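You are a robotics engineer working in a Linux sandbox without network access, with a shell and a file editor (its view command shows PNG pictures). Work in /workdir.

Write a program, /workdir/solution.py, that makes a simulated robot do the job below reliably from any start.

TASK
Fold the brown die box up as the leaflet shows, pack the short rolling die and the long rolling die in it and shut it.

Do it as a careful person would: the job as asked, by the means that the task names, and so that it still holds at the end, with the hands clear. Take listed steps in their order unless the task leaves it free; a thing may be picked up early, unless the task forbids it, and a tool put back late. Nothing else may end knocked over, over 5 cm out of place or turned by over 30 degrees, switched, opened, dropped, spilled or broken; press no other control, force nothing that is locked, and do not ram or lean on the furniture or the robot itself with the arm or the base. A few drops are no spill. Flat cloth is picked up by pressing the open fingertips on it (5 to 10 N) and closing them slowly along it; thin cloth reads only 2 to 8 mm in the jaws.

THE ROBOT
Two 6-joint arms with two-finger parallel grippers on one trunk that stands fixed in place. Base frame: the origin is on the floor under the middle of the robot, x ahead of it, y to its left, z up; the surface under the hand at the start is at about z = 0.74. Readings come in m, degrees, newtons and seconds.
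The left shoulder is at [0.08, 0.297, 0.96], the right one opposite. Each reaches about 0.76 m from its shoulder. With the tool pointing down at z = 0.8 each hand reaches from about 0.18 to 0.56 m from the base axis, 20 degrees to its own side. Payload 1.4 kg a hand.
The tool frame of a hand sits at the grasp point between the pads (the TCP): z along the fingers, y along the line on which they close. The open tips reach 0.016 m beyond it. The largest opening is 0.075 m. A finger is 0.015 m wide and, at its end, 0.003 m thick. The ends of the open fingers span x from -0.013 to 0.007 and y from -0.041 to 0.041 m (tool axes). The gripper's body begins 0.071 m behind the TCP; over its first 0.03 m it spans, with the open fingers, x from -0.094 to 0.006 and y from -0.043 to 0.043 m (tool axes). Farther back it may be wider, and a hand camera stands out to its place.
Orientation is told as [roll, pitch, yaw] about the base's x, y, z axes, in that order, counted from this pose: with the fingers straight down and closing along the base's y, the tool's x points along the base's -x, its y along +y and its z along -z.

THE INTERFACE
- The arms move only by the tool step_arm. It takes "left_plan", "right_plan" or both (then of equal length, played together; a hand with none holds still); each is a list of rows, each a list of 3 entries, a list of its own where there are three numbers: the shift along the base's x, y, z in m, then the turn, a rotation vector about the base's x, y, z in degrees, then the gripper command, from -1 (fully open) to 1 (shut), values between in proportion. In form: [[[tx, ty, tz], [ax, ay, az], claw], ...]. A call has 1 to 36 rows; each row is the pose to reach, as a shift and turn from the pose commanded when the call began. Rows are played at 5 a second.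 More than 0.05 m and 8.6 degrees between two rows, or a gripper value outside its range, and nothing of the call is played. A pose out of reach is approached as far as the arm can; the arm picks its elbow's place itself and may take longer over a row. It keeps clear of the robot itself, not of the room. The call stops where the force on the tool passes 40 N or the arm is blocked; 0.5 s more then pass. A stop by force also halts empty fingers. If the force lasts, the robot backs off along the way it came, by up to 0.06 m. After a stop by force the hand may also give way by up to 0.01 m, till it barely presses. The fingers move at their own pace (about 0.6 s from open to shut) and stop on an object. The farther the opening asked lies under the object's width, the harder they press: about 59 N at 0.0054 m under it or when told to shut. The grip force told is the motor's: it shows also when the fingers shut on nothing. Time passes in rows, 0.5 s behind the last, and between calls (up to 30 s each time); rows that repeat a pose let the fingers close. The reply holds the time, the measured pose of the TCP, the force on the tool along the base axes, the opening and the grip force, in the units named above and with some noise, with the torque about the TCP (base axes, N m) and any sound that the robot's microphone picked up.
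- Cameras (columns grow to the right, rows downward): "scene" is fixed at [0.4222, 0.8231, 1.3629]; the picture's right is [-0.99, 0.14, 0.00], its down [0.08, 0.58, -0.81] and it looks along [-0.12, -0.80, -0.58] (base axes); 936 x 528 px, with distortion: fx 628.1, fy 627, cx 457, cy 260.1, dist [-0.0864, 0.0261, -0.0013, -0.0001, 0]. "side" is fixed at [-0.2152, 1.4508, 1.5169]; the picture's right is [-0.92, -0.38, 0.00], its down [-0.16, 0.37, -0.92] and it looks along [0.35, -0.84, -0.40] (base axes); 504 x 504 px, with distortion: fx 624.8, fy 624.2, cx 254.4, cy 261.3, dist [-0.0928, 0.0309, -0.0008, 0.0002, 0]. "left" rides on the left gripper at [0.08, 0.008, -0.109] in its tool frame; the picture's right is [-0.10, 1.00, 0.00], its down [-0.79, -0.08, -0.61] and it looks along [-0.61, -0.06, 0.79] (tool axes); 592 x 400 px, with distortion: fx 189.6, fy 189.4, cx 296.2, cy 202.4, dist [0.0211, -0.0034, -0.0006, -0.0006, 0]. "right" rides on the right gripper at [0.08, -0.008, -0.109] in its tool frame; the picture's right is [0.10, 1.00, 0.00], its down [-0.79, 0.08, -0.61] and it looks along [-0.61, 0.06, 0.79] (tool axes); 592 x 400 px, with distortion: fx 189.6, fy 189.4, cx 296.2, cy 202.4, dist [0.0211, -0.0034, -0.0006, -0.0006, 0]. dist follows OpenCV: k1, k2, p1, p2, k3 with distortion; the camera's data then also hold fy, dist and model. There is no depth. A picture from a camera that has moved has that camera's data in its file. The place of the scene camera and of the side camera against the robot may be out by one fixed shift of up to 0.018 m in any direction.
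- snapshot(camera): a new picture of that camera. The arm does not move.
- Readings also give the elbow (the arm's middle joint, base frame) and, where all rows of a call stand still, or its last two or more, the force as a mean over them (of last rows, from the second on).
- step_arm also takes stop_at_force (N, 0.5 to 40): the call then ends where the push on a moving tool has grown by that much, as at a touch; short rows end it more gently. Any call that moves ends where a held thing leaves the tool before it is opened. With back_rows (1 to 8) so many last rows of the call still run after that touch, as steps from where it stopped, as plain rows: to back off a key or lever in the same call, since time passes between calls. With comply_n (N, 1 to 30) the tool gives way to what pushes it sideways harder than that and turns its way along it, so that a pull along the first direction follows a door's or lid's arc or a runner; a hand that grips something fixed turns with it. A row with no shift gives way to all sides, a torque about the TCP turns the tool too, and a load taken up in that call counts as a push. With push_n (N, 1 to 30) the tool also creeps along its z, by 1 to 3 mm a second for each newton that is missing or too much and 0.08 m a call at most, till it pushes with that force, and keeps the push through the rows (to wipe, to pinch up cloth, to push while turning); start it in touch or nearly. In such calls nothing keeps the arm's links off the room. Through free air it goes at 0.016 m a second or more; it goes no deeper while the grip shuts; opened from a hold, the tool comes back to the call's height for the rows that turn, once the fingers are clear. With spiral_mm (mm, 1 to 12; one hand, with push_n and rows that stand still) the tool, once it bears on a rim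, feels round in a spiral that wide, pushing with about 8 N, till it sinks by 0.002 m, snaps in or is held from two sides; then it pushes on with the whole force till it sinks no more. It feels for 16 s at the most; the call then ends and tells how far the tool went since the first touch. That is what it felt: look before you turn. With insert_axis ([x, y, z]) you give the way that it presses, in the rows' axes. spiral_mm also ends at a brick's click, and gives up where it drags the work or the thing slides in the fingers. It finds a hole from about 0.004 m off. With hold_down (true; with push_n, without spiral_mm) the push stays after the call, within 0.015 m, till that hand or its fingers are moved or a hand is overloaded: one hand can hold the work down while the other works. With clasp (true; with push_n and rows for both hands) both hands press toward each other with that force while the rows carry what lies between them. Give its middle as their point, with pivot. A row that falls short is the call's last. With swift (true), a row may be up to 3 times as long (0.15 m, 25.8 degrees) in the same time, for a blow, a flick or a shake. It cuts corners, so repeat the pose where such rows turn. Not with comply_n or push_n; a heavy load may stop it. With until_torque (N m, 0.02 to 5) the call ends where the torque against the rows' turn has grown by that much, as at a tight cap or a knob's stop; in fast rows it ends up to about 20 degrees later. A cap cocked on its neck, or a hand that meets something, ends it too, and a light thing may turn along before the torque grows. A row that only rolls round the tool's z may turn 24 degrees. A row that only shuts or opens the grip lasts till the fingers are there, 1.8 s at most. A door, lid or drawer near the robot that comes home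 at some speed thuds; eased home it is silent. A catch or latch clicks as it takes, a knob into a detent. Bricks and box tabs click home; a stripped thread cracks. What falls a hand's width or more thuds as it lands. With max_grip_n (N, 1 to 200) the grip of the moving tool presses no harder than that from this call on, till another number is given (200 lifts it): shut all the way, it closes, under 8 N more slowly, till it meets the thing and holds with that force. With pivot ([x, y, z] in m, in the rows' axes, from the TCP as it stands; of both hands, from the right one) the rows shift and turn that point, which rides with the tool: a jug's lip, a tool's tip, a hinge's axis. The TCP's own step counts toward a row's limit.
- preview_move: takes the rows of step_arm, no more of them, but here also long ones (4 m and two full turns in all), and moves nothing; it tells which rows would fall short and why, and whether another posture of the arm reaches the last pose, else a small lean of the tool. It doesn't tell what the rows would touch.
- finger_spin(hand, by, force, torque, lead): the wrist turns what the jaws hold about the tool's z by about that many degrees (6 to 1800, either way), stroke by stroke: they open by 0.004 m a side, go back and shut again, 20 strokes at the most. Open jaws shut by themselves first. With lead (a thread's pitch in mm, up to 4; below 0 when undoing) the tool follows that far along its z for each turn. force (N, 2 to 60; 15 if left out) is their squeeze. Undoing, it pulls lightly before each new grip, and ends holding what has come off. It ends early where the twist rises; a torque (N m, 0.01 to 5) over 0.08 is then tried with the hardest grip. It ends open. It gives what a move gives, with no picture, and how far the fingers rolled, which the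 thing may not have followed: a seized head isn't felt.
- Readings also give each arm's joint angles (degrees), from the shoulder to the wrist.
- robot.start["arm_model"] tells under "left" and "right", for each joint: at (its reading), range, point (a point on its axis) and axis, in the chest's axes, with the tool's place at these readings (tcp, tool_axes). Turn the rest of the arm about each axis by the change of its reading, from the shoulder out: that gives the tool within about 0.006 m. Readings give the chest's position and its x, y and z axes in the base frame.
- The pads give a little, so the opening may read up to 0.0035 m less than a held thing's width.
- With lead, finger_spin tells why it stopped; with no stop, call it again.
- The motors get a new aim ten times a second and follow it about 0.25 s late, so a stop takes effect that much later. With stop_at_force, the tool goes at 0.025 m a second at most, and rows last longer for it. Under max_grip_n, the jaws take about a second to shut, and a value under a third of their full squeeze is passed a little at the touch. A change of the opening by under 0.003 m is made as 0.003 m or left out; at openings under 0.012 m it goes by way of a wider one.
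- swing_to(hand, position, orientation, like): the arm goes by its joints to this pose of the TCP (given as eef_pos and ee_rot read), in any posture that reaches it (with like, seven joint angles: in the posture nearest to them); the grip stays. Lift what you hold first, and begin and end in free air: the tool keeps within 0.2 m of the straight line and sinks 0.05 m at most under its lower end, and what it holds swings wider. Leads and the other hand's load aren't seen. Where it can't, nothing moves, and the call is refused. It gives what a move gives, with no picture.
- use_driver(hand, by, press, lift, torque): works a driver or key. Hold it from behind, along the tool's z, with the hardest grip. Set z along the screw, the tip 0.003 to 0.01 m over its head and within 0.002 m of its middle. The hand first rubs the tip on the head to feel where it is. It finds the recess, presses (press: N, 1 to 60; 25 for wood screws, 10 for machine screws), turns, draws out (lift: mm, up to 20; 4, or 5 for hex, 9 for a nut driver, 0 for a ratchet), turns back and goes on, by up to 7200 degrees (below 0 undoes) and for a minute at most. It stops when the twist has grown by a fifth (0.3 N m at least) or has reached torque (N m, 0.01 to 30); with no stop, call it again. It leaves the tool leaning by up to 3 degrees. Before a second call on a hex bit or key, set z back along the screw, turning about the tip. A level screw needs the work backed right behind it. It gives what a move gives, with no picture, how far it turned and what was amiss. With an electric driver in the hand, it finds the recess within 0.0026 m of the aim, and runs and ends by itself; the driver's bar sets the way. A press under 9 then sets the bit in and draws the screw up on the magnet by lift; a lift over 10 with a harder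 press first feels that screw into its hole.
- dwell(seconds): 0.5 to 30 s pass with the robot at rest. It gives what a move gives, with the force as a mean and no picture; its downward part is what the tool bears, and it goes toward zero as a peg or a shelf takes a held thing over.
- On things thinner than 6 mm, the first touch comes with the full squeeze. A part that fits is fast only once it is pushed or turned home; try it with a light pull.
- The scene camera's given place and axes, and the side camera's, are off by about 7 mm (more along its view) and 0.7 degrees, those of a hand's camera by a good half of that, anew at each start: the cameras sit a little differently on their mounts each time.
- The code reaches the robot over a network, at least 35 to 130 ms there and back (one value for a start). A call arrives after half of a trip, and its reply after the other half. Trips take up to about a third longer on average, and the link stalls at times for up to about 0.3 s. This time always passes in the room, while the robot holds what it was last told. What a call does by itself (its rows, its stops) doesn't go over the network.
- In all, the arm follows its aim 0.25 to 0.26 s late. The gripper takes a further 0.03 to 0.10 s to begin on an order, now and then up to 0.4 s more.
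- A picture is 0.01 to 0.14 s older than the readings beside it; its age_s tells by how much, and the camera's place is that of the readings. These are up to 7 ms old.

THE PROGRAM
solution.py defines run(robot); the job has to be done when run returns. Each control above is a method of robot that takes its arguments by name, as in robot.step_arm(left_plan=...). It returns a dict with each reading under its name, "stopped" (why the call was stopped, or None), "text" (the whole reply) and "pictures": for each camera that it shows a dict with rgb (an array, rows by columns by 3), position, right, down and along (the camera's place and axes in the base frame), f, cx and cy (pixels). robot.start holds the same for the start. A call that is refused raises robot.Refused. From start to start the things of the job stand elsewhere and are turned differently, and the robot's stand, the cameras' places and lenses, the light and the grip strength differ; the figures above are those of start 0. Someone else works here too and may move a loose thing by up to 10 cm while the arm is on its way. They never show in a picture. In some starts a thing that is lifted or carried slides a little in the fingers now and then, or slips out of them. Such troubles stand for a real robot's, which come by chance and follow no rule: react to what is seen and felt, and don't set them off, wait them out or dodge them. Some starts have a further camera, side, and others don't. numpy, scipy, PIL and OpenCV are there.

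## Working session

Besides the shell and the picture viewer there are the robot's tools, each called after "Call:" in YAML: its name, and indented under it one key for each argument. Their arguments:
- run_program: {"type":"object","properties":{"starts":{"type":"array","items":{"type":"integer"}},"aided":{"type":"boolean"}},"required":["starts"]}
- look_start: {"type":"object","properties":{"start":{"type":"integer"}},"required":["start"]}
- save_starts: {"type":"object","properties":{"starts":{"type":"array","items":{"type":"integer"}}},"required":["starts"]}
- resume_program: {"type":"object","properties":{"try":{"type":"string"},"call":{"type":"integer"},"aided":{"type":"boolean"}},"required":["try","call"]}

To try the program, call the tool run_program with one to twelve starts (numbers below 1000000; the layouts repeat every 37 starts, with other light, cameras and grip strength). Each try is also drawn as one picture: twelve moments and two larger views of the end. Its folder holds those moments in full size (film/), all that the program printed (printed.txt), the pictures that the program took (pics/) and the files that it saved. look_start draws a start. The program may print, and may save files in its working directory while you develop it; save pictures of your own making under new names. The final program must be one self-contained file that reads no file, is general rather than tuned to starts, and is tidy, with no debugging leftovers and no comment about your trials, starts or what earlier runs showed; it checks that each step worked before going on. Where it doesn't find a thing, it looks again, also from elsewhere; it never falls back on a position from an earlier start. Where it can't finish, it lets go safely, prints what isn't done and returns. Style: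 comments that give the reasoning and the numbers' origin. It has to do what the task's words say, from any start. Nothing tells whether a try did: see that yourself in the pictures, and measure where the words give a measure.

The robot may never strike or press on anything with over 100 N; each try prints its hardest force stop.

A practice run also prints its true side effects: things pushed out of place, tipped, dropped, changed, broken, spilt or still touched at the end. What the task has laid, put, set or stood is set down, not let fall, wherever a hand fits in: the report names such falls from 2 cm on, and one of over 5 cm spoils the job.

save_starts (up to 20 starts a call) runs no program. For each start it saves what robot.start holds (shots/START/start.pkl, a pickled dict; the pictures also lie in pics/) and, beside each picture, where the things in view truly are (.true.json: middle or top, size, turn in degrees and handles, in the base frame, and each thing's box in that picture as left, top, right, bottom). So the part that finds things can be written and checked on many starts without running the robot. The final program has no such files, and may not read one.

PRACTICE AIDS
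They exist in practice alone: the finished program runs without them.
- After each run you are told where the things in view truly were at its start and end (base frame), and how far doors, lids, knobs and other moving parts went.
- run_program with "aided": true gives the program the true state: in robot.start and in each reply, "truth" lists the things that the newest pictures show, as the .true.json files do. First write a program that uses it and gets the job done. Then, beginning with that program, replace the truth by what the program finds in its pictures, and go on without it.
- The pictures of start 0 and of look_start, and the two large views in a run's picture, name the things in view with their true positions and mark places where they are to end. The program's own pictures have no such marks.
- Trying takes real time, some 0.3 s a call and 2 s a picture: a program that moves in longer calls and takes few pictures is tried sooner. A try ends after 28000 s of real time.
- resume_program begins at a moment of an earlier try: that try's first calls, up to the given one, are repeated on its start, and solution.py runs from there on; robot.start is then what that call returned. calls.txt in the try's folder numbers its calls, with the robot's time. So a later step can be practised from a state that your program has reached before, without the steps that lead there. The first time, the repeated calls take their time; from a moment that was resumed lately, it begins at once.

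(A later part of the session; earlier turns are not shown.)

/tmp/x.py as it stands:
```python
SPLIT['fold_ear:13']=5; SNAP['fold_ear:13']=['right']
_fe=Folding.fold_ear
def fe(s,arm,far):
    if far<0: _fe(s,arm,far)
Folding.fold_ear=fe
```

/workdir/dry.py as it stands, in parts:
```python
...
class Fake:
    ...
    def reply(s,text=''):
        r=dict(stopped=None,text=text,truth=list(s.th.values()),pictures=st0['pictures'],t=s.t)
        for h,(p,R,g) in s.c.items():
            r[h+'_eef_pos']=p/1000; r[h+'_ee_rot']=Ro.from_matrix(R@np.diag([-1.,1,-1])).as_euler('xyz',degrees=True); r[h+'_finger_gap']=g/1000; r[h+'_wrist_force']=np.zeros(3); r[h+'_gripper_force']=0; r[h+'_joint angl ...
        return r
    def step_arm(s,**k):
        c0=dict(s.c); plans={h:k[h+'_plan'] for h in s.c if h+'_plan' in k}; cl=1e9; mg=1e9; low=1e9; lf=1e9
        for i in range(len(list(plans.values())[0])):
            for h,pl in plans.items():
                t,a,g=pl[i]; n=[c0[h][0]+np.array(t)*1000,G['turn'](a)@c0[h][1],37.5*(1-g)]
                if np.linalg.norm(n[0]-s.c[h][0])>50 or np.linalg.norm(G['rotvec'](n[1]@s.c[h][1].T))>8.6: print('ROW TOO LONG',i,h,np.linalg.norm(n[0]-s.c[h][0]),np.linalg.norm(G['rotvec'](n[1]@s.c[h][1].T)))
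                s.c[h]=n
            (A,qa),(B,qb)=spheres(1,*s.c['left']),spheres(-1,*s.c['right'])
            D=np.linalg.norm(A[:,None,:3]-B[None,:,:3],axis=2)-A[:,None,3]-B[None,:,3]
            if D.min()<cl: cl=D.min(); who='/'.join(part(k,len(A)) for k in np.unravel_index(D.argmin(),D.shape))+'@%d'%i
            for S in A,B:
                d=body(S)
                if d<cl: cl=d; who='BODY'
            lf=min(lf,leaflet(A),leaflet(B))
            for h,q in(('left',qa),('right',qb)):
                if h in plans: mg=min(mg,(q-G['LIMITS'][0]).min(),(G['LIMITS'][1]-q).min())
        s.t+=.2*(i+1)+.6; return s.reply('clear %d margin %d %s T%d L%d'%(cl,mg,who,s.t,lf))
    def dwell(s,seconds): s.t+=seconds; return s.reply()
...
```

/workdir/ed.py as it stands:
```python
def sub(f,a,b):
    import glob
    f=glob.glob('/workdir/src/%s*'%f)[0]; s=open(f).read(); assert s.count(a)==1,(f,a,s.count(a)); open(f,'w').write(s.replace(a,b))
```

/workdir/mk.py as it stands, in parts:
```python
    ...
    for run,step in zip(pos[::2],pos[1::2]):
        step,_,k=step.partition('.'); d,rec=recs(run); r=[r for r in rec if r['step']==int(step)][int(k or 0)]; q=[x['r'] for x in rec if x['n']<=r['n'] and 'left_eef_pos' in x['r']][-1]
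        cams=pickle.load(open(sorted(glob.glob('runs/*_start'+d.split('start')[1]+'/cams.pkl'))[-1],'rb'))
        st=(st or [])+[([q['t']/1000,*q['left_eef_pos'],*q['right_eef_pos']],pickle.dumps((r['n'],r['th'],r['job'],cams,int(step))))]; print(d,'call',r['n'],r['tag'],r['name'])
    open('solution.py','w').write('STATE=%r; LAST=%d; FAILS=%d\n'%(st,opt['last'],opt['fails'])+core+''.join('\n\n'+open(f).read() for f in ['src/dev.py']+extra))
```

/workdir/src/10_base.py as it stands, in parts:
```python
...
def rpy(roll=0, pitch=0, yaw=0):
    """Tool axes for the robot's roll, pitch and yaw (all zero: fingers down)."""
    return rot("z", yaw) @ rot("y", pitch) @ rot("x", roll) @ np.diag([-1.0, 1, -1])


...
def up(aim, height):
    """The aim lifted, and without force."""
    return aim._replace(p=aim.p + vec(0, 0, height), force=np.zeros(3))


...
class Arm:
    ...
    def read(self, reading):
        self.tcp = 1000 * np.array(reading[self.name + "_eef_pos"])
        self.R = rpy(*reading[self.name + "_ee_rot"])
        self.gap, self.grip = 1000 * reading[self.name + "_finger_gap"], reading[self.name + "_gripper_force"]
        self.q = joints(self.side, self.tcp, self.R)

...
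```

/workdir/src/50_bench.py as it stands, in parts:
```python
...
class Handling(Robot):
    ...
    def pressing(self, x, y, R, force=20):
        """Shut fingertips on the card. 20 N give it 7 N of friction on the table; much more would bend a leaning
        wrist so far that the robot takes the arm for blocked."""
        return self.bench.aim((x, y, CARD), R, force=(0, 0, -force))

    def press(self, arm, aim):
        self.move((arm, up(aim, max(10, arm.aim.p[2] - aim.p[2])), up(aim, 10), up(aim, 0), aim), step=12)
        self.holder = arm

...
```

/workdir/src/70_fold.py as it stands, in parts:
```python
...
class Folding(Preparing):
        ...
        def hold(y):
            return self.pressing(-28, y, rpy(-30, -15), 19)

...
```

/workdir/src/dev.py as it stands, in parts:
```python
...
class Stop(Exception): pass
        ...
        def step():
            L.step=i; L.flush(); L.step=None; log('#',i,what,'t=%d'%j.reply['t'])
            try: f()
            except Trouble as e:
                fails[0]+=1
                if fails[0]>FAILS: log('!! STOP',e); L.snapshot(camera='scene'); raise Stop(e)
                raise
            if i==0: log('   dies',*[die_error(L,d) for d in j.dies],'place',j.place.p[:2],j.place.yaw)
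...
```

```bash
cd /workdir && cat src/50_bench.py src/60_prepare.py
```

```text
# ------------------------------------------------------- looking and holding

# Where both hands reach all round the box: its lid points to the left, its front wall to the right hand.
BENCH = Frame(390, 0, 90)
ASTRAY = 25     # so far the box may be from where it was thought to be without a new approach


def spoke(side, angle):
    """The way that a panel points if it lay flat toward this side and is raised by the angle."""
    return vec(0, side * cos(angle), sin(angle))


class Handling(Robot):
    """Keeps track of the box, and holds and carries it."""

    def __init__(self, link):
        super().__init__(link)
        self.box = None
        self.holder = None      # the arm that keeps the box in place
        self.load = None        # the arm that carries a die, and the aim at which it took it

    @property
    def bench(self):
        """The box's frame, turned by quarter turns so that x points ahead and y to the left."""
        frame = self.box.frame
        return frame.sub(0, 0, -90 * round(frame.yaw / 90))

    def angle(self, crease):
        return self.box.state[crease]

    def note(self, changes):
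        self.box = self.box.but(changes)

    def look(self, *arms, bent=()):
        """Bring the box's place and the creases in `bent` up to date; gives how far the place was off.
        If it is not clear from where the hands are, the free ones go where they see all of it."""
        off = self.locate(arms, bent, loose=self.holder is None)
        if off is None:
            places = [(arm, arm.aim) for arm in self.arms if arm is not self.holder]
            self.travel(*[(arm, arm.lookout._replace(gap=aim.gap)) for arm, aim in places], height=self.overhead())
            off = self.locate([arm for arm, _ in places], bent, loose=True)
            expect(off is not None, "the box is not seen clearly")
            if off < ASTRAY:
                self.travel(*places, height=self.overhead())
        return off

    def locate(self, arms, bent, loose):
        """One look; gives None if it is unclear. Creases that hang on each other are given together, as a tuple."""
        pictures = [self.eyes.take(arm) for arm in (*arms, None)]
        groups, before = [(group,) if isinstance(group, str) else group for group in bent], self.box.frame
        free = {"x": 6, "y": 6, "yaw": 2, **{name: 10 for group in groups for name in group}}

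        def score(box):
            return sum(picture.score(box) for picture in pictures)

        def refine(box, reaches=(12, 8, 5, 3, 2, 2)):
            own = [copy.copy(picture) for picture in pictures]
            return fit(own, box, {**{name: 1.5 for name in box.state}, **free}, (1.5, 0.25), reaches), own

        # Fitting edges only finds what is within some 10 mm. Anything further off has to show in the areas,
        # by more cells than blur and shade account for. The guess that then explains the most edges wins.
        guesses = [self.box]
        for reach, turns in [(130, np.arange(-45, 46, 5)), (25, np.arange(-4, 5, 2))] * loose:
            trial = search(pictures, guesses[-1], guesses[-1].state["yaw"] + turns, reach)
            guesses += [trial] * (score(trial) > 1.06 * score(guesses[-1]))
        for group in groups:
            trial = max((guesses[-1].but(dict(zip(group, angles)))
                         for angles in itertools.product(range(0, 111, 10), repeat=len(group))), key=score)
            guesses += [trial] * (score(trial) > score(guesses[-1]) + 60)
        result, corrected = max([refine(self.box, (5, 3, 2, 2)), *map(refine, guesses)],
                                key=lambda pair: pair[0].points - 2 * pair[0].strays)
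        if result.points < 80 or result.strays > 0.4 * result.points:
            return None
        self.note({name: result.thing.state[name] for name in free})
        for picture, true in zip(pictures[:-1], corrected):
            picture.arm.nudge = displacement((picture.p, picture.C), (true.p, true.C))[:3]
            picture.arm.renew()
        return apart(self.box.frame, before) + 2 * abs(wrap(self.box.state["yaw"] - before.yaw))

    def approach(self, goals, height=90, bent=()):
        """Bring hands near the box and look; if it is no longer where it was, follow it.
        goals: a function that gives (arm, aim) pairs for the box as it then stands."""
        for _ in range(3):
            moves = goals()
            self.travel(*moves, height=height)
            if self.look(*[arm for arm, _ in moves], bent=bent) < ASTRAY:
                return
        raise Trouble("the box does not stay in its place")

    def overhead(self):
        """A height at which the fingertips pass over the box, or over the dies if it is flat."""
        return max(90, np.vstack(self.box.solids())[:, 2].max() - TABLE + 40)

    def withdraw(self, *arms):
        away = [(arm, arm.rest) for arm in arms if apart(arm.aim, arm.rest) > 20]
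        if away:
            self.travel(*away, height=self.overhead() if self.box else 200)

    def pressing(self, x, y, R, force=20):
        """Shut fingertips on the card. 20 N give it 7 N of friction on the table; much more would bend a leaning
        wrist so far that the robot takes the arm for blocked."""
        return self.bench.aim((x, y, CARD), R, force=(0, 0, -force))

    def press(self, arm, aim):
        self.move((arm, up(aim, max(10, arm.aim.p[2] - aim.p[2])), up(aim, 10), up(aim, 0), aim), step=12)
        self.holder = arm

    def release(self):
        """The hand that holds the box lets go and rises clear of the walls."""
        arm, self.holder = self.holder, None
        if arm is not None and arm.gap < 1:
            self.move((arm, up(arm.aim, 0), up(arm.aim, 8), drawn(arm.aim, 100)), step=15)
        elif arm is not None:
            loose = up(arm.aim, 0)._replace(gap=30)
            self.move((arm, up(arm.aim, 0), loose, loose, up(drawn(loose, 50), 10)), step=10)

    def clamp(self, arm, *aims, thick=CARD, step=12):
        """Go through the aims and shut the fingers on card at the last. The pads give about 1 mm."""
        shut = aims[-1]._replace(gap=0)
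        self.move((arm, *aims, shut, shut), step=step)
        self.check_grip(arm, thick)

    @staticmethod
    def check_grip(arm, thick=CARD):
        expect(thick - 2.2 < arm.gap < thick + 2, "the %s hand holds %.1f mm, not %.0f" % (arm.name, arm.gap, thick))

    def clamp_side(self, arm):
        """Take the side that ends up far from the robot, leaning the tool the way that the arm reaches."""
        def at(depth):
            return self.box.grip("right side", (10 * arm.side, -HALF_V - WALL + depth, 0),
                                 90 + 25 * arm.side, -arm.side, 40)

        self.approach(lambda: [(arm, up(at(26), 72))], bent=SIDES)
        self.clamp(arm, up(at(26), 45), at(26))
        self.holder = arm

    def clamp_front(self):
        """The right hand takes the locked front wall, which is stiff enough to steer the whole box by."""
        def at(depth):
            return self.box.grip("front", (-HALF_U - WALL + depth, 5, 3.4), -18, 1, 35)

        if self.holder is not self.right:
            self.approach(lambda: [(self.right, at(-35))], height=self.overhead())
            self.clamp(self.right, at(-20), at(32), thick=9.8, step=10)
            self.move((self.right, self.right.aim._replace(force=vec(0, 0, -6))))
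            self.release()
            self.holder = self.right
            self.withdraw(self.left)

    def carry(self, goal):
        """The hand that has the box clamped takes it there, just off the table."""
        arm, start, gap = self.holder, self.box.frame, self.holder.gap
        if apart(start, goal) < 8 and abs(wrap(goal.yaw - start.yaw)) < 3:
            return
        self.move((arm, *[up(start.ride(arm.aim, frame), 2) for frame in start.toward(goal, 12)],
                   start.ride(arm.aim, goal)), step=12)
        self.box = self.box.at(goal)
        expect(abs(arm.gap - gap) < 1.2, "the box has slipped from the fingers")

    def lay(self, arm, aim):
        """Set down the die in this hand. A hard grip springs wide open, so it is eased first."""
        loose = aim._replace(gap=Die.WIDTH + 5)
        self.move((arm, up(aim, 6), aim), step=8)
        self.move((arm, aim), max_grip_n=6)
        self.move((arm, loose, loose, up(loose, 20), up(loose, 70)), step=8)
        self.move((arm, arm.aim), max_grip_n=200)
        self.load = None

    def back_off(self):
        """Let go of everything and bring the hands to rest, from wherever a failed step has left them."""
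        def free(arm):
            if self.load and self.load[0] is arm and abs(arm.gap - Die.WIDTH) < 5:
                self.travel((arm, up(self.load[1], 30)), height=self.overhead())
                self.lay(*self.load)
            elif arm is self.holder:
                self.release()
            else:
                loose = up(arm.aim, 0)._replace(gap=min(arm.gap + 20, OPEN) if arm.gap > 1 else 0)
                self.move((arm, loose, loose, drawn(loose, 50)), step=12)

        def rise(arm):
            self.move((arm, arm.raised(arm.aim, self.overhead() if self.box else 200)))

        def rest(arm):
            if arm.lost:
                self.regain(arm)
            self.withdraw(arm)
            self.move((arm, arm.aim), max_grip_n=200)

        for arm in sorted(self.arms, key=lambda arm: arm is self.holder):
            for part in free, rise, rest:
                try:
                    part(arm)
                except Trouble as trouble:
                    print("While backing off:", trouble)
        self.holder = self.load = None
# ------------------------------------------------------------ making ready

# Views of the flat blank for each hand: from its middle ahead and to the hand's own side, height, roll, pitch, yaw.
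# They turn every joint well each way; the second lot lies near the poses in which the hands will fold.
FIRST_VIEWS = (-20, 40, 150, -15, -10, 20), (0, 0, 120, 0, -30, -75), (20, 20, 130, 15, 0, -25)
SECOND_VIEWS = (0, 90, 110, -30, 0, 0), (-40, 20, 110, 10, -15, -100), (-80, -30, 130, 0, -35, -45), (20, 40, 100, 25, 0, 0)
# Where the box stands for each fold: in the hand's reach, clear of the other arm, the trunk and the leaflet.
STANDS = {"right front ear": Frame(380, 20, 72), "left front ear": BENCH,
          "right back ear": Frame(403, 0, 104), "left back ear": Frame(403, 0, 104), "back": Frame(390, 0, 95),
          "left wing": Frame(455, 0, 102), "right wing": Frame(410, 10, 138), "flap": Frame(390, 0, 100)}


class Preparing(Handling):
    """Finds the things, calibrates, clears the bench and lays the blank straight."""

    def __init__(self, link):
        super().__init__(link)
        self.dies = []          # the short one first
        self.free = None        # the cells in which the table is known to be bare
        self.place = None       # where the blank is to lie while its sides are folded

    def find_blank(self):
        """Gives the pictures that it took."""
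        self.withdraw(*self.arms)
        pictures = [self.eyes.take(arm) for arm in (*self.arms, None)]
        self.box = search(pictures, Box(420, 50, 0), np.arange(0, 360, 6), 300)
        expect(max(picture.score(self.box) / (picture.stencil(self.box).sum() + 1) for picture in pictures) > 0.45,
               "the blank is not seen")
        return pictures

    def survey(self, views):
        """Calibrate on the blank where it lies; gives the pictures, with their cameras' corrected poses."""
        eyes, known = self.eyes, len(self.eyes.sightings)
        pictures = self.find_blank()
        blank, middle, first = self.box, self.box.frame.world((40, 0, 0)), pictures[-1]
        eyes.places.append(vec(*(blank.state[name] for name in ("x", "y", "yaw"))))
        for arm in self.arms:
            k = arm.side
            for ahead, aside, height, roll, pitch, yaw in views:
                # Not so far that the hand could meet what stands behind the blank, and nearer if out of reach.
                wanted, near = vec(min(middle[0] + ahead, 440), k * max(k * middle[1] + aside, -60), height), vec(330, 200 * k, height)
                aims = [ROOM.aim(wanted + t * (near - wanted), rpy(k * roll, pitch, k * yaw), OPEN) for t in np.linspace(0, 1, 11)]
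                aim = next((aim for aim in aims if arm.suits(aim, 8)), None)
                if aim is not None:
                    self.travel((arm, aim))
                    pictures.append(eyes.take(arm))
            self.withdraw(arm)
        pictures.append(eyes.take())
        before, after = (search([picture], blank, blank.state["yaw"] + np.arange(-30, 31, 2), 130).frame
                         for picture in (first, pictures[-1]))
        expect(apart(before, after) < 7 and abs(before.yaw - after.yaw) < 3, "the blank has been moved")
        seen = [picture.arm for picture in pictures[3:] if eyes.sight(picture, blank)]
        if min(map(seen.count, self.arms)) < 2:
            del eyes.sightings[known:]
            raise Trouble("the hands' cameras do not see the blank clearly")
        self.box = eyes.calibrate()
        for picture in pictures:
            picture.place(eyes.pose(picture.arm, picture.q))
        return pictures

    def take_stock(self):
        """Find the blank, the dies and the bare table, and choose where to work."""
        pictures = self.survey(FIRST_VIEWS)
        for more in self.sweep():
            pictures += more
            found = [die for picture in pictures for die in picture.dies() if self.within_bounds(die)]
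            groups = sorted(([other for other in found if apart(other.frame, die.frame) < 25] for die in found), key=len)
            groups = groups[-1:] + [group for group in groups if apart(group[0].frame, groups[-1][0].frame) > 55][-1:]
            if len(groups) == 2 and len(groups[1]) > 1:
                break
        expect(len(groups) == 2, "two dies are not seen")
        self.dies = sorted((sorted(group, key=lambda die: die.state["length"])[len(group) // 2] for group in groups),
                           key=lambda die: die.state["length"])
        # The leaflet shows boxes too, so only green counts as bare, and what the blank and the dies cover.
        bare = np.max([picture.spread_out(picture.table) > 0.5 for picture in pictures], axis=0).astype(np.uint8)
        bare |= cv2.dilate(cells(solid for thing in (self.box, *self.dies) for solid in thing.solids()), disc(20))
        self.free = cv2.morphologyEx(bare, cv2.MORPH_CLOSE, disc(15))
        self.place = self.choose_place()

    @staticmethod
    def within_bounds(die):
        return 150 < die.state["x"] < 750 and abs(die.state["y"]) < 580

    def sweep(self):
        """Yields more and more pictures of the table, from other places each time."""
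        yield []
        for x, y, yaw in (360, 150, -30), (380, 400, 20), (280, 250, 80):
            for arm in self.arms:
                self.travel((arm, ROOM.aim((x, y * arm.side, 200), rpy(0, -10, yaw * arm.side), OPEN)), height=200)
                picture = self.eyes.take(arm)
                self.withdraw(arm)
                yield [picture]

    def choose_place(self):
        """The lid points ahead or at the robot, so that each side lies under one hand. The blank keeps off what
        stands on the table, and may hang over the near edge as long as its middle is borne."""
        def cost(place):
            blank = self.box.at(place)
            standing = cv2.dilate(cells(blank.solids()), disc(25)) & (GRID[..., 0] > 480)
            borne = cells([place.world([(u, v, 0) for u in (-HALF_U, HALF_U) for v in (-150, 150)])])
            return (((standing | borne) > self.free).sum() + apart(place, Frame(395, 40, 0))
                    + 10 * max(0, abs(wrap(place.yaw - self.box.state["yaw"])) - 90))

        return min((Frame(x, y, yaw) for x in (380, 395, 410) for y in (40, 60, 80) for yaw in (0, 180)), key=cost)

    @staticmethod
    def over(frame, lean):
        """The aim to take or leave a die. The tool leans only about the line on which the fingers close."""
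        return frame.aim((0, 0, 6), rpy(0, -lean), OPEN)

    @staticmethod
    def reaches(arm, aim):
        return arm.suits(aim) and arm.suits(up(aim, 70))

    def grasp(self, arm, frame):
        """The most upright aim that takes a die across its width, and its lean; None if there is none in reach."""
        out = heading(frame.p - arm.base)
        turns = sorted((frame, frame.sub(0, 0, 180)), key=lambda turned: abs(wrap(turned.yaw - out)))
        return next(((self.over(turned, lean), lean) for lean in (0, 10, -10, 20, -20, 30, -30, 40) for turned in turns
                     if self.reaches(arm, self.over(turned, lean))), None)

    def follow(self, die, arm):
        """Find the die again, by this hand's camera if it can; gives how far it is from where it was."""
        def looks():
            yield [self.eyes.take(arm)]
            self.withdraw(arm)
            yield [self.eyes.take(camera) for camera in (*self.arms, None)]
            yield from self.sweep()

        for pictures in looks():
            found = [seen for picture in pictures for seen in picture.dies() if self.within_bounds(seen)
                     and all(other is die or apart(seen.frame, other.frame) > 25 for other in self.dies)]
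            if found:
                seen, before = min(found, key=lambda seen: apart(seen.frame, die.frame)), die.frame
                die.state = die.at(seen.frame).state
                return apart(seen.frame, before) + abs(wrap(2 * (seen.state["yaw"] - before.yaw))) / 2
        raise Trouble("a die is not seen")

    def contains(self, die):
        return self.angle("front") > 80 and (abs(self.box.frame.local(die.frame.p)[:2]) < (HALF_U, HALF_V)).all()

    def pick(self, die):
        """Look at the die from close by, take it and lift it; gives the arm and the tool's lean."""
        def plan():
            """Where no grasp is in reach, the aim is a fingertip on the die's top, to draw it nearer."""
            arm = self.left if die.state["y"] > 0 else self.right
            touch = ROOM.aim((*die.frame.p[:2], Die.HEIGHT), rpy(0, -40, heading(die.frame.p - arm.base)), OPEN)
            return arm, *(self.grasp(arm, die.frame) or (touch, None))

        def hover(height):
            goal = arm.raised(up(aim, height), 0)
            self.travel((arm, goal), height=self.overhead() if apart(arm.aim, goal) > 100 else height)

        for _ in range(6):
            arm, aim, lean = plan()
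            self.withdraw(self.other(arm))
            hover(60)
            off = self.follow(die, arm)
            expect(not self.contains(die), "the die has got into the box")
            if off > 20 or plan()[0] is not arm:
                continue
            arm, aim, lean = plan()
            hover(40)
            if lean is not None:
                self.clamp(arm, aim, thick=Die.WIDTH + 0.5)
                self.load = arm, arm.aim
                self.move((arm, up(arm.aim, 30)), step=10)
                self.check_grip(arm, Die.WIDTH + 0.5)
                return arm, lean
            # A fingertip grips steel better than the table does.
            way, touch = rot("z", heading(arm.base - aim.p))[:, 0], aim._replace(gap=0)
            pull = touch._replace(p=touch.p + 80 * way, force=4 * way - vec(0, 0, 8))
            self.move((arm, up(touch, 30), touch, touch._replace(force=vec(0, 0, -8)), pull._replace(p=touch.p), pull,
                       up(pull, 0), up(pull, 50)), step=8)
            die.state = die.at(Frame(*pull.p[:2], die.state["yaw"])).state
        raise Trouble("a die cannot be taken")

    def clear_away(self, index):
        """Move a die aside if the blank or a hand will sweep over it."""
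        die, other = self.dies[index], self.dies[1 - index]
        frames = self.box.frame.toward(self.place, 8) + self.place.toward(BENCH, 10) + list(STANDS.values())
        # The hands come down to the table ahead of the front wall and behind the flap.
        hands = BENCH.world([(u, v, 0) for u in (-270, 360) for v in (-100, 90)])
        clearance = distance_from(cells([hands] + [solid for frame in frames for solid in self.box.at(frame).solids()]))
        room = distance_from(self.free == 0)
        if clearance(die.frame.p) > 55:
            return
        arm, lean = self.pick(die)

        def merit(spot):
            # A die's corners lie 42 mm from its middle, and the gripper's body juts out 94 mm ahead of it.
            margin = min(clearance(spot.p) - 60, room(spot.p) - 60, room(spot.p + vec(70, 0, 0)) - 50,
                         apart(spot, other.frame) - 110, 10)
            return margin - 0.03 * apart(spot, Frame(340, 420 * arm.side, 0))

        spots = sorted((Frame(x, y * arm.side, 0) for x in range(260, 561, 20) for y in range(100, 521, 20)), key=merit)
        spot = next(spot for spot in spots[::-1] if all(self.reaches(arm, self.over(spot, a)) for a in (0, lean)))
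        aim = self.over(spot, lean)._replace(gap=0)
        self.travel((arm, up(aim, 25)), height=35)
        self.check_grip(arm, Die.WIDTH + 0.5)
        self.lay(arm, aim)
        die.state = die.at(spot).state

    def straighten(self):
        """Drag the blank to its place with a fingertip of each hand, and calibrate there."""
        for _ in range(4):
            self.withdraw(*self.arms)
            self.look(*self.arms)
            start, swing = self.box.frame, wrap(self.place.yaw - self.box.state["yaw"])
            if apart(start, self.place) < 25 and abs(swing) < 12:
                self.survey(SECOND_VIEWS)
                return
            # The arms' give takes up about 8 degrees of the turn.
            goal, rows = self.place.sub(0, 0, np.clip(swing, -8, 8)), {}
            for arm in self.arms:
                # Half way through the turn the fingertips are abreast; near the trunk they keep to the far part
                # of the card. Card slides on the table at 0.45 of the push.
                spot = rot("z", -start.yaw - swing / 2) @ vec(np.clip(370 - start.p[0], 0, 55), 90 * arm.side, CARD)
                points = np.array([frame.world(spot) for frame in start.toward(goal, 12)])
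                rows[arm] = [arm.raised(Aim(p, rpy(-10 * arm.side), 0, None), 0)._replace(
                    force=8 * (0.45 * way / np.linalg.norm(way) - vec(0, 0, 1)))
                    for p, way in zip(points, np.gradient(points, axis=0))]
            self.travel(*[(arm, arm.raised(up(aims[0], 40), 0)) for arm, aims in rows.items()])
            down = vec(0, 0, -8)
            self.move(*[(arm, up(aims[0], 0), aims[0]._replace(force=down), *aims, aims[-1]._replace(force=down),
                         up(aims[-1], 0), up(aims[-1], 40)) for arm, aims in rows.items()], step=8)
            self.box = self.box.at(self.place)
        raise Trouble("the blank does not follow the fingertips")
```

```bash
cd /workdir && cat t1.py x.py sm.py last.sh clr.py ed.py; ls runs | tail -15
```

```text
import glob,numpy as np,pickle,itertools
G={'__name__':'x'}; exec(''.join(open(f).read() for f in sorted(glob.glob('src/[01]0*.py'))),G); globals().update({k:v for k,v in G.items() if k[:2]!='__'})
src=open('dry.py').read(); exec(src[src.index('def seg'):src.index('import json')])
f=open('/tmp/aims.pkl','rb'); A={}
try:
    while 1: a,fr=pickle.load(f); A.setdefault(tuple(np.round(fr)),[]).append(spheres(-1,a[0]-a[1]@TIP,a[1],a[2])[0])
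except EOFError: pass
from scipy.spatial import cKDTree
B={}
for k,v in A.items():
    S=np.vstack(v); S=np.unique((S/3).round()*3,axis=0); S[:,3]=np.round(S[:,3]); B[k]=[(r,cKDTree(S[S[:,3]==r,:3])) for r in np.unique(S[:,3])]
out=[]
for x,y,roll,pitch,yaw in itertools.product((-30,-15,0,15),(25,35,45),(-20,-25,-30,-35),(0,-8,-15,-22),(-20,0,20,40)):
    c=[];ok=1;g=0
    for k,T in B.items():
        b=Frame(*k).sub(0,0,-90); a=b.aim((x,y,3),rpy(roll,pitch,yaw)); L,q=spheres(1,a.p-a.R@TIP,a.R,0)
        c.append(min((t.query(L[:,:3])[0]-r-L[:,3]).min() for r,t in T)); c.append(body(L)+5)
        l=b.local(L[:,:3]); ok&=not((l[:,2]-L[:,3]<62)&(abs(l[:,0])+L[:,3]>66)).any()
        pts,ax,_,_=chain(1,q); g=max(g,abs(np.degrees(np.cross(ax,a.p-pts)@vec(0,0,-18)/1000/STIFFNESS)).max())
    if ok and g<9.6: out.append((int(min(c)),x,y,roll,pitch,yaw,round(g,1),np.round(c).astype(int).tolist()))
print(list(B))
for o in sorted(out)[::-1][:14]: print(o)
import os
HX,HY,HR,HF,X0=-20,35,rpy(-30,-15),18,-5
exec(os.environ.get('X',''))
_lead=Arm.lead; AIMS=[]
def lead(s,aim):
    j=JOB[0]
    if s is j.right and j.holder is j.left and j.left.aim.force[2]<-17 and j.box.state['yaw']%180>45: pickle.dump((tuple(aim),(*j.box.frame.p[:2],j.box.frame.yaw)),OUT); OUT.flush()
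    return _lead(s,aim)
Arm.lead=lead; JOB=[]; OUT=open('/tmp/aims.pkl','wb'); _setup=setup
def setup(r): o=_setup(r); JOB.append(o[1]); return o
"""python3 sm.py RUN : one short block per start"""
import sys,glob,re
for d in sorted(glob.glob('/workdir/runs/%s*'%sys.argv[1])):
    try: L=open(d+'/log.txt').read().split('\n')
    except OSError: continue
    o=[]; step=0; st={}
    for l in L:
        if l[:1]=='#':
            n=int(l.split()[1])
            if n!=step and step in(7,8,10,12,14): o.append({7:'T%(T)s/%(I)s',8:'lock%(T)s',10:'B%(B)s/%(Lid)s',12:'W%(Lw)s/%(Rw)s',14:'B%(B)s/%(Lid)s/%(Fl)s'}[step]%{k:st.get(k,0) for k in 'T I B Lid Lw Rw Fl'.split()})
            step=n
        elif l[:2]=='!!': o.append('\n   [%d] %s '%(step,l[3:].split(': ',1)[-1][:90]))
        elif l[:3]=='END': o.append('\n   '+' '.join(x for x in l.split() if not re.match('(Ls|Rs|Lf|Rf|Lb|Rb|F|T|I)=',x))[:160])
        elif l[:1].isdigit():
            st.update(re.findall(r' (\w+)=(-?\d+)(?= |$)',l))
            if 'raise_front' in l and 'click' in l: o.append('c@'+l.split()[1].split(':')[1])
            m=re.search(r'(blocked|force on|passed|thud|out of reach)',l)
            if m: o.append('<%s %s %s>'%(*l.split()[:2],m[1]))
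    p=open(d+'/printed.txt').read()
    print(d.split('/')[-1],*o,p[p.find('Traceback'):][-300:] if 'Traceback' in p else '')
# sh last.sh RUNGLOB [first-step [last-step]]
for R in $(ls -d runs/$1*); do echo "== $R"; awk -v a=${2:-0} -v b=${3:-99} '/^# /{s=$2} s>=a&&s<=b' $R/log.txt | grep -v '^[0-9]* [^ ]* *$' | grep -v '^[0-9]* \(travel\|withdraw\):[0-9]* [-lr0-9, ]*$' | cut -c1-170; grep -A40 Traceback $R/printed.txt | tail -4; done
"""python3 clr.py RUN [limit]: arm-to-arm clearance from the readings"""
import sys,mk,numpy as np,glob
G={'__name__':'x'}; exec(''.join(open(f).read() for f in sorted(glob.glob('src/[01]0*.py'))),G)
src=open('dry.py').read(); exec(src[src.index('def seg'):src.index('class Fake')])
_,o=mk.recs(sys.argv[1]); lim=float(sys.argv[2]) if len(sys.argv)>2 else 35
for e in o:
    r=e['r']
    if 'left_eef_pos' not in r: continue
    (A,qa),(B,qb)=[spheres(s,1000*np.array(r[h+'_eef_pos']),G['rpy'](*r[h+'_ee_rot']),1000*r[h+'_finger_gap']) for h,s in(('left',1),('right',-1))]
    D=np.linalg.norm(A[:,None,:3]-B[None,:,:3],axis=2)-A[:,None,3]-B[None,:,3]; i,j=np.unravel_index(D.argmin(),D.shape)
    if D.min()<lim: print(e['n'],e['tag'],int(D.min()),part(i,len(A)),part(j,len(A)),A[i,:3].round(),B[j,:3].round(),qa.round(),qb.round())
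def sub(f,a,b):
    import glob
    f=glob.glob('/workdir/src/%s*'%f)[0]; s=open(f).read(); assert s.count(a)==1,(f,a,s.count(a)); open(f,'w').write(s.replace(a,b))
048_start24
049_start18
050_start9
051_start11
051_start14
051_start17
051_start21
051_start24
051_start25
051_start26
051_start28
051_start29
051_start32
051_start35
051_start8
```

```bash
cd /workdir && python3 - <<'E'
s=open('dry.py').read()
s=s.replace("s.t+=.2*(i+1)+.6; return s.reply('clear %d margin %d %s T%d L%d'%(cl,mg,who,s.t,lf))","s.t+=.2*(i+1)+.6; return {**s.reply('clear %d margin %d %s T%d L%d'%(cl,mg,who,s.t,lf)),**({'heard':'click click'} if k.get('max_grip_n')==8 else {})}")
open('dry.py','w').write(s)
E
python3 mk.py x.py && timeout 500 python3 dry.py 22 | tr '|' '\n' | cut -c1-100 | head -60; timeout 500 python3 t1.py
```

```text
22 T792 7 press:1 c4 BODY 
 7 travel:2 c4 BODY 
 7 travel:2 c4 BODY 
 7 fold_ear:30 c4 BODY 
 7 fold_ear:30 c4 BODY 
 7 fold_ear:32 c4 BODY 
 7 travel:2 c4 BODY 
 8 travel:2 c4 BODY 
 8 release:4 c9 BODY 
 8 prise:24 c12 body/finger@6 
 9 press:1 c4 BODY 
 9 curl_front:19 c4 BODY 
 9 curl_front:20 c4 BODY 
 9 clamp:3 c4 BODY 
 9 curl_front:22 c4 BODY 
 9 curl_front:26 c4 BODY 
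 9 curl_front:28 c4 BODY 
 9 raise_front:24 c4 BODY 
 9 raise_front:41 c4 BODY 
 9 raise_front:43 c4 BODY 
 9 raise_front:46 c4 BODY 
 9 raise_front:55 c4 BODY 
 10 travel:2 c4 BODY 
 10 clamp:3 c4 BODY 
 10 clamp_front:8 c4 BODY 
 10 release:4 c9 BODY 
 11 fold_ear:30 c21 finger/body@35 
 11 fold_ear:30 c19 finger/body@0 
 18 travel:2 m0 
 19 shut:42 c17 finger/finger@1 
 19 shut:44 c13 finger/finger@1 
 19 shut:44 c9 finger/finger@1 
 19 shut:44 c8 finger/finger@0
[(np.float64(380.0), np.float64(20.0), np.float64(72.0)), (np.float64(390.0), np.float64(0.0), np.float64(90.0))]
(47, -15, 45, -30, -8, 20, np.float64(9.3), [87, 88, 47, 70])
(44, -30, 45, -30, -15, 0, np.float64(8.9), [74, 90, 45, 60])
(43, 0, 45, -30, -8, 20, np.float64(9.1), [81, 103, 43, 85])
(42, -30, 45, -25, -8, 20, np.float64(8.2), [82, 74, 43, 58])
(41, -30, 45, -25, 0, 20, np.float64(8.8), [83, 89, 41, 72])
(38, -15, 45, -25, -8, 20, np.float64(8.1), [78, 88, 38, 73])
(38, -30, 45, -30, -8, 0, np.float64(9.4), [69, 100, 39, 71])
(37, -15, 35, -30, -8, 20, np.float64(9.6), [77, 85, 38, 70])
(36, -15, 45, -30, -15, 0, np.float64(8.9), [69, 104, 36, 75])
(35, -15, 45, -25, 0, 20, np.float64(8.8), [78, 103, 36, 87])
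(35, -30, 45, -25, -15, 0, np.float64(7.7), [66, 86, 36, 59])
(34, -30, 35, -30, -15, 0, np.float64(8.8), [65, 87, 35, 60])
(33, 0, 35, -30, -8, 20, np.float64(9.4), [72, 99, 34, 85])
(32, 0, 45, -25, 0, 20, np.float64(8.8), [73, 117, 32, 102])
```

```bash
cd /workdir && python3 - <<'E'
from ed import sub
sub('70','return self.pressing(-28, y, rpy(-30, -15), 19)','return self.pressing(-15, y, rpy(-30, -8, 20), 18)')
sub('70','''up(hold(33), 70)))
            self.press(self.left, hold(33))''','''up(hold(35), 70)))
            self.press(self.left, hold(35))''')
E
python3 mk.py && timeout 500 python3 dry.py 22 | tr '|' '\n' | cut -c1-100 | head -60;  timeout 500 python3 dry.py 22 a | tr '|' '\n' | cut -c1-100 | head -60; grep -n "^# " runs/051_start14/log.txt runs/051_start24/log.txt
```

```text
22 T793 7 press:1 c12 BODY 
 7 travel:2 c12 BODY 
 7 travel:2 c12 BODY 
 7 fold_ear:30 c12 BODY 
 7 fold_ear:30 c12 BODY 
 7 fold_ear:32 c12 BODY 
 7 travel:2 c12 BODY 
 8 travel:2 c12 BODY 
 8 release:4 c18 BODY 
 8 prise:24 c12 body/finger@6 
 9 press:1 c12 BODY 
 9 curl_front:19 c12 BODY 
 9 curl_front:20 c12 BODY 
 9 clamp:3 c12 BODY 
 9 curl_front:22 c12 BODY 
 9 curl_front:26 c12 BODY 
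 9 curl_front:28 c12 BODY 
 9 raise_front:24 c12 BODY 
 9 raise_front:41 c12 BODY 
 9 raise_front:43 c12 BODY 
 9 raise_front:46 c12 BODY 
 9 raise_front:55 c12 BODY 
 10 travel:2 c12 BODY 
 10 clamp:3 c12 BODY 
 10 clamp_front:8 c12 BODY 
 10 release:4 c18 BODY 
 11 fold_ear:30 c21 finger/body@35 
 11 fold_ear:30 c19 finger/body@0 
 18 travel:2 m0 
 19 shut:42 c17 finger/finger@1 
 19 shut:44 c13 finger/finger@1 
 19 shut:44 c9 finger/finger@1 
 19 shut:44 c8 finger/finger@0
22 T793 7 fold_ear:30 c28 BODY 
 8 prise:24 c26 finger/finger@13 
 10 fold_ear:30 c25 finger/body@35 
 10 fold_ear:30 c23 finger/body@0 
 10 fold_ear:32 c26 finger/body@0 
 11 fold_ear:30 c20 finger/body@35 
 11 fold_ear:30 c18 finger/body@0 
 11 fold_ear:32 c29 finger/body@0 
 18 travel:2 m1
runs/051_start14/log.txt:1:# 0 find the blank and the dies t=0
runs/051_start14/log.txt:17:# 1 move the short die aside t=47
runs/051_start14/log.txt:28:# 2 move the long die aside t=67
runs/051_start14/log.txt:29:# 3 lay the blank straight t=67
runs/051_start14/log.txt:48:# 4 fold up the first side t=129
runs/051_start14/log.txt:65:# 5 fold up the second side t=183
runs/051_start14/log.txt:82:# 6 fold in the front ears t=233
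runs/051_start14/log.txt:109:# 7 crease the inner wall t=321
runs/051_start14/log.txt:128:# 8 raise and lock the front wall t=381
runs/051_start14/log.txt:143:# 8 raise and lock the front wall t=414
runs/051_start14/log.txt:158:# 8 raise and lock the front wall t=443
runs/051_start14/log.txt:194:# 8 raise and lock the front wall t=538
runs/051_start24/log.txt:1:# 0 find the blank and the dies t=0
runs/051_start24/log.txt:13:# 1 move the short die aside t=33
runs/051_start24/log.txt:14:# 2 move the long die aside t=33
runs/051_start24/log.txt:25:# 3 lay the blank straight t=53
runs/051_start24/log.txt:44:# 4 fold up the first side t=115
runs/051_start24/log.txt:61:# 5 fold up the second side t=170
runs/051_start24/log.txt:78:# 6 fold in the front ears t=221
runs/051_start24/log.txt:104:# 7 crease the inner wall t=307
runs/051_start24/log.txt:123:# 8 raise and lock the front wall t=368
runs/051_start24/log.txt:162:# 8 raise and lock the front wall t=461
runs/051_start24/log.txt:191:# 8 raise and lock the front wall t=522
runs/051_start24/log.txt:216:# 8 raise and lock the front wall t=572
```

```bash
cd /workdir && python3 - <<'E'
from ed import sub
sub('70','return self.pressing(-15, y, rpy(-30, -8, 20), 18)','return self.pressing(-5, y, rpy(-30, -8, 20), 18)')
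s=open('mk.py').read()
s=s.replace("step,_,k=step.partition('.');","step,_,new=step.partition(':'); step,_,k=step.partition('.');").replace("cams,int(step))))]","cams,int(new or step))))]")
open('mk.py','w').write(s)
s=open('sm.py').read()
s=s.replace("step in(7,8,10,12,14): o.append({7:'T%(T)s/%(I)s',8:'lock%(T)s',10:'B%(B)s/%(Lid)s',12:'W%(Lw)s/%(Rw)s',14:'B%(B)s/%(Lid)s/%(Fl)s'}","step in(9,12,14,16): o.append({9:'lock%(T)s',12:'B%(B)s/%(Lid)s',14:'W%(Lw)s/%(Rw)s',16:'B%(B)s/%(Lid)s/%(Fl)s'}")
s=s.replace("            if 'raise_front' in l and 'click'","            if 'curl_front:28' in l: o.append('T%s/%s/F%s'%(st.get('T'),st.get('I'),st.get('F')))\n            if 'raise_front' in l and 'click'").replace("(blocked|force on|passed|thud|out of reach)","(blocked|force on|passed|thud|out of reach|leant)")
open('sm.py','w').write(s)
E
python3 mk.py && timeout 500 python3 dry.py 22 | tr '|' '\n' | cut -c1-100 | grep -v "^ 1[0-9]" | head -8; python3 mk.py last=9 fails=1 051_start14 7:8 051_start24 7:8
```

```text
22 T793 8 prise:24 c12 body/finger@6 
/workdir/runs/051_start14 call 141 fold_ears:20 snapshot
/workdir/runs/051_start24 call 134 fold_ears:20 snapshot
```

Call:
resume_program:
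  try: "051_start14"
  call: 141
  aided: true

```text
start 14: the program ran to its end; ended at 437 s after 41 calls; force stops 0; side effects: die box is still touched; picture: runs/052_start14/film.png
truly, at the start (base frame, m): brown die box middle [0.314, -0.137, 0.741], turned -52.0 degrees; short rolling die middle [0.25, 0.11, 0.748], turned -54.0 degrees; brown die box inside top [0.315, -0.136, 0.743], turned -52.0 degrees; long rolling die middle [0.27, -0.358, 0.748], turned -20.0 degrees; brown die box left side middle [0.251, -0.055, 0.741], turned to -0.0 degrees (shut 90.0, open 0.0); brown die box left back ear middle [0.316, -0.005, 0.741], turned to 0.0 degrees (shut 90.0, open 0.0); brown die box left front ear middle [0.185, -0.105, 0.741], turned to -0.0 degrees (shut 90.0, open 0.0); brown die box back wall middle [0.38, -0.086, 0.741], turned to -0.0 degrees (shut 90.0, open 0.0); brown die box left lid wing middle [0.388, 0.035, 0.741], turned to 0.0 degrees (shut 90.0, open 0.0); brown die box right front ear middle [0.311, -0.269, 0.741], turned to -0.0 degrees (shut 90.0, open 0.0); brown die box front wall middle [0.248, -0.187, 0.741], turned to -0.0 degrees (shut 90.0, open 0.0); brown die box lid middle [0.442, -0.038, 0.741], turned to -0.0 degrees (shut 90.0, open 0.0); leaflet middle [0.607, -0.422, 0.873], turned -115.0 degrees; brown die box right side middle [0.377, -0.218, 0.741], turned to -0.0 degrees (shut 90.0, open 0.0); brown die box wall top middle [0.224, -0.206, 0.741], turned to -0.0 degrees (shut 90.0, open 0.0); brown die box inner wall middle [0.201, -0.224, 0.741], turned to -0.0 degrees (shut 90.0, open 0.0)
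truly, at the end (base frame, m): brown die box middle [0.388, 0.003, 0.741], turned 1.0 degrees; short rolling die middle [0.344, 0.436, 0.748], turned -1.0 degrees; brown die box inside top [0.388, 0.005, 0.743], turned 1.0 degrees; long rolling die middle [0.27, -0.358, 0.748], turned -20.0 degrees; brown die box wall top middle [0.389, -0.05, 0.795], turned to 83.6 degrees (shut 90.0, open 0.0); brown die box back wall middle [0.387, 0.086, 0.742], turned to 0.6 degrees (shut 90.0, open 0.0); brown die box inner wall middle [0.389, -0.047, 0.769], turned to 95.5 degrees (shut 90.0, open 0.0); brown die box front wall middle [0.389, -0.054, 0.768], turned to 89.5 degrees (shut 90.0, open 0.0); brown die box left back ear middle [0.309, 0.085, 0.768], turned to -1.1 degrees (shut 90.0, open 0.0); brown die box left front ear middle [0.341, -0.051, 0.769], turned to 89.6 degrees (shut 90.0, open 0.0); brown die box left side middle [0.311, 0.002, 0.768], turned to 88.9 degrees (shut 90.0, open 0.0); brown die box right front ear middle [0.436, -0.05, 0.769], turned to 89.6 degrees (shut 90.0, open 0.0); brown die box right back ear middle [0.464, 0.087, 0.768], turned to -1.0 degrees (shut 90.0, open 0.0); brown die box right side middle [0.465, 0.004, 0.768], turned to 88.9 degrees (shut 90.0, open 0.0); brown die box lid middle [0.386, 0.164, 0.742], turned to -0.6 degrees (shut 90.0, open 0.0); brown die box left lid wing middle [0.295, 0.166, 0.742], turned to 0.0 degrees (shut 90.0, open 0.0)
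truly, parts that move: brown die box left side turns from 90 (shut) to 0 (open) degrees: -0 at the start, -0 to 139.3 on the way, 88.9 at the end; brown die box left back ear turns from 90 (shut) to 0 (open) degrees: 0 at the start, -9.5 to 0.2 on the way, -1.1 at the end; brown die box left front ear turns from 90 (shut) to 0 (open) degrees: -0 at the start, -9.5 to 152 on the way, 89.6 at the end; brown die box back wall turns from 90 (shut) to 0 (open) degrees: -0 at the start, -0.4 to 0.6 on the way, 0.6 at the end; brown die box left lid wing turns from 90 (shut) to 0 (open) degrees: 0 at the start, 0 to 0 on the way, 0 at the end; brown die box right front ear turns from 90 (shut) to 0 (open) degrees: -0 at the start, -10.3 to 151.9 on the way, 89.6 at the end; brown die box front wall turns from 90 (shut) to 0 (open) degrees: -0 at the start, -0.1 to 90.5 on the way, 89.5 at the end; brown die box lid turns from 90 (shut) to 0 (open) degrees: -0 at the start, -0.6 to 0.1 on the way, -0.6 at the end
```

```bash
cd /workdir && sh last.sh 052
```

```text
== runs/052_start14
# 8 lift the inner wall t=321
142 travel:2 Ls=80 Rs=81 Lf=88 Rf=89 @=386,4,0,90,0 short=344,436,0,-1,0 long=270,-358,0,-20,0
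   look 485/26 x+4 y-5
148 press:1 l2,-5,12 
150 prise:22 l2,-5,11 r-2,-4,1 
151 prise:24 T=39 I=17
153 prise:27 l1,-5,11 T=20 I=6
   look 324/14 x+3 y-5 I-6
# 9 raise and lock the front wall t=361
   look 407/19 x+4 y-3 I-6
   look 330/28 x+3 y-3 I-6
164 press:1 l-1,-3,4 @=387,2,0,90,0
165 curl_front:19 r-4,0,-2 
166 curl_front:20 r-2,-4,6 F=25 T=26
167 clamp:3 r-2,-5,5 g2.1 T=9 I=-2
168 curl_front:22 r2,-2,6 g2.1 F=0 T=101 I=15
169 curl_front:24 T=104 I=13
170 curl_front:26 r1,-1,4 g2.1 F=52 T=56 I=1
172 curl_front:28 F=28 T=60 I=4
173 raise_front:24 g71.4 Lf=96 Rf=96 F=89 T=53
174 raise_front:41 r-3,-3,-11 g32.9 Ls=90 Rs=90 Lf=90 Rf=90 T=98 I=53
175 raise_front:43 r-3,2,5 g8.4 Ls=88 Rs=88 T=70 I=110
179 raise_front:52 g8.8 T=74 I=106
180 raise_front:53 r-1,1,21 g9.1 T=82 I=99 heard: click, click
181 raise_front:54 r-9,-4,-3 I=96
182 raise_front:55 T=84
END [] Ls=89 Rs=89 Lf=90 Rf=90 Lb=-1 Rb=-1 F=90 T=84 I=96 B=1 Lid=-1 Lw=0 Rw=0 Fl=0 @=388,3,0,91,0 short=344,436,0,-1,0 long=270,-358,0,-20,0
```

```bash
cd /workdir && python3 mk.py fails=3 && mkdir -p old && cp -r src old/src_053
```

```text
(no output)
```

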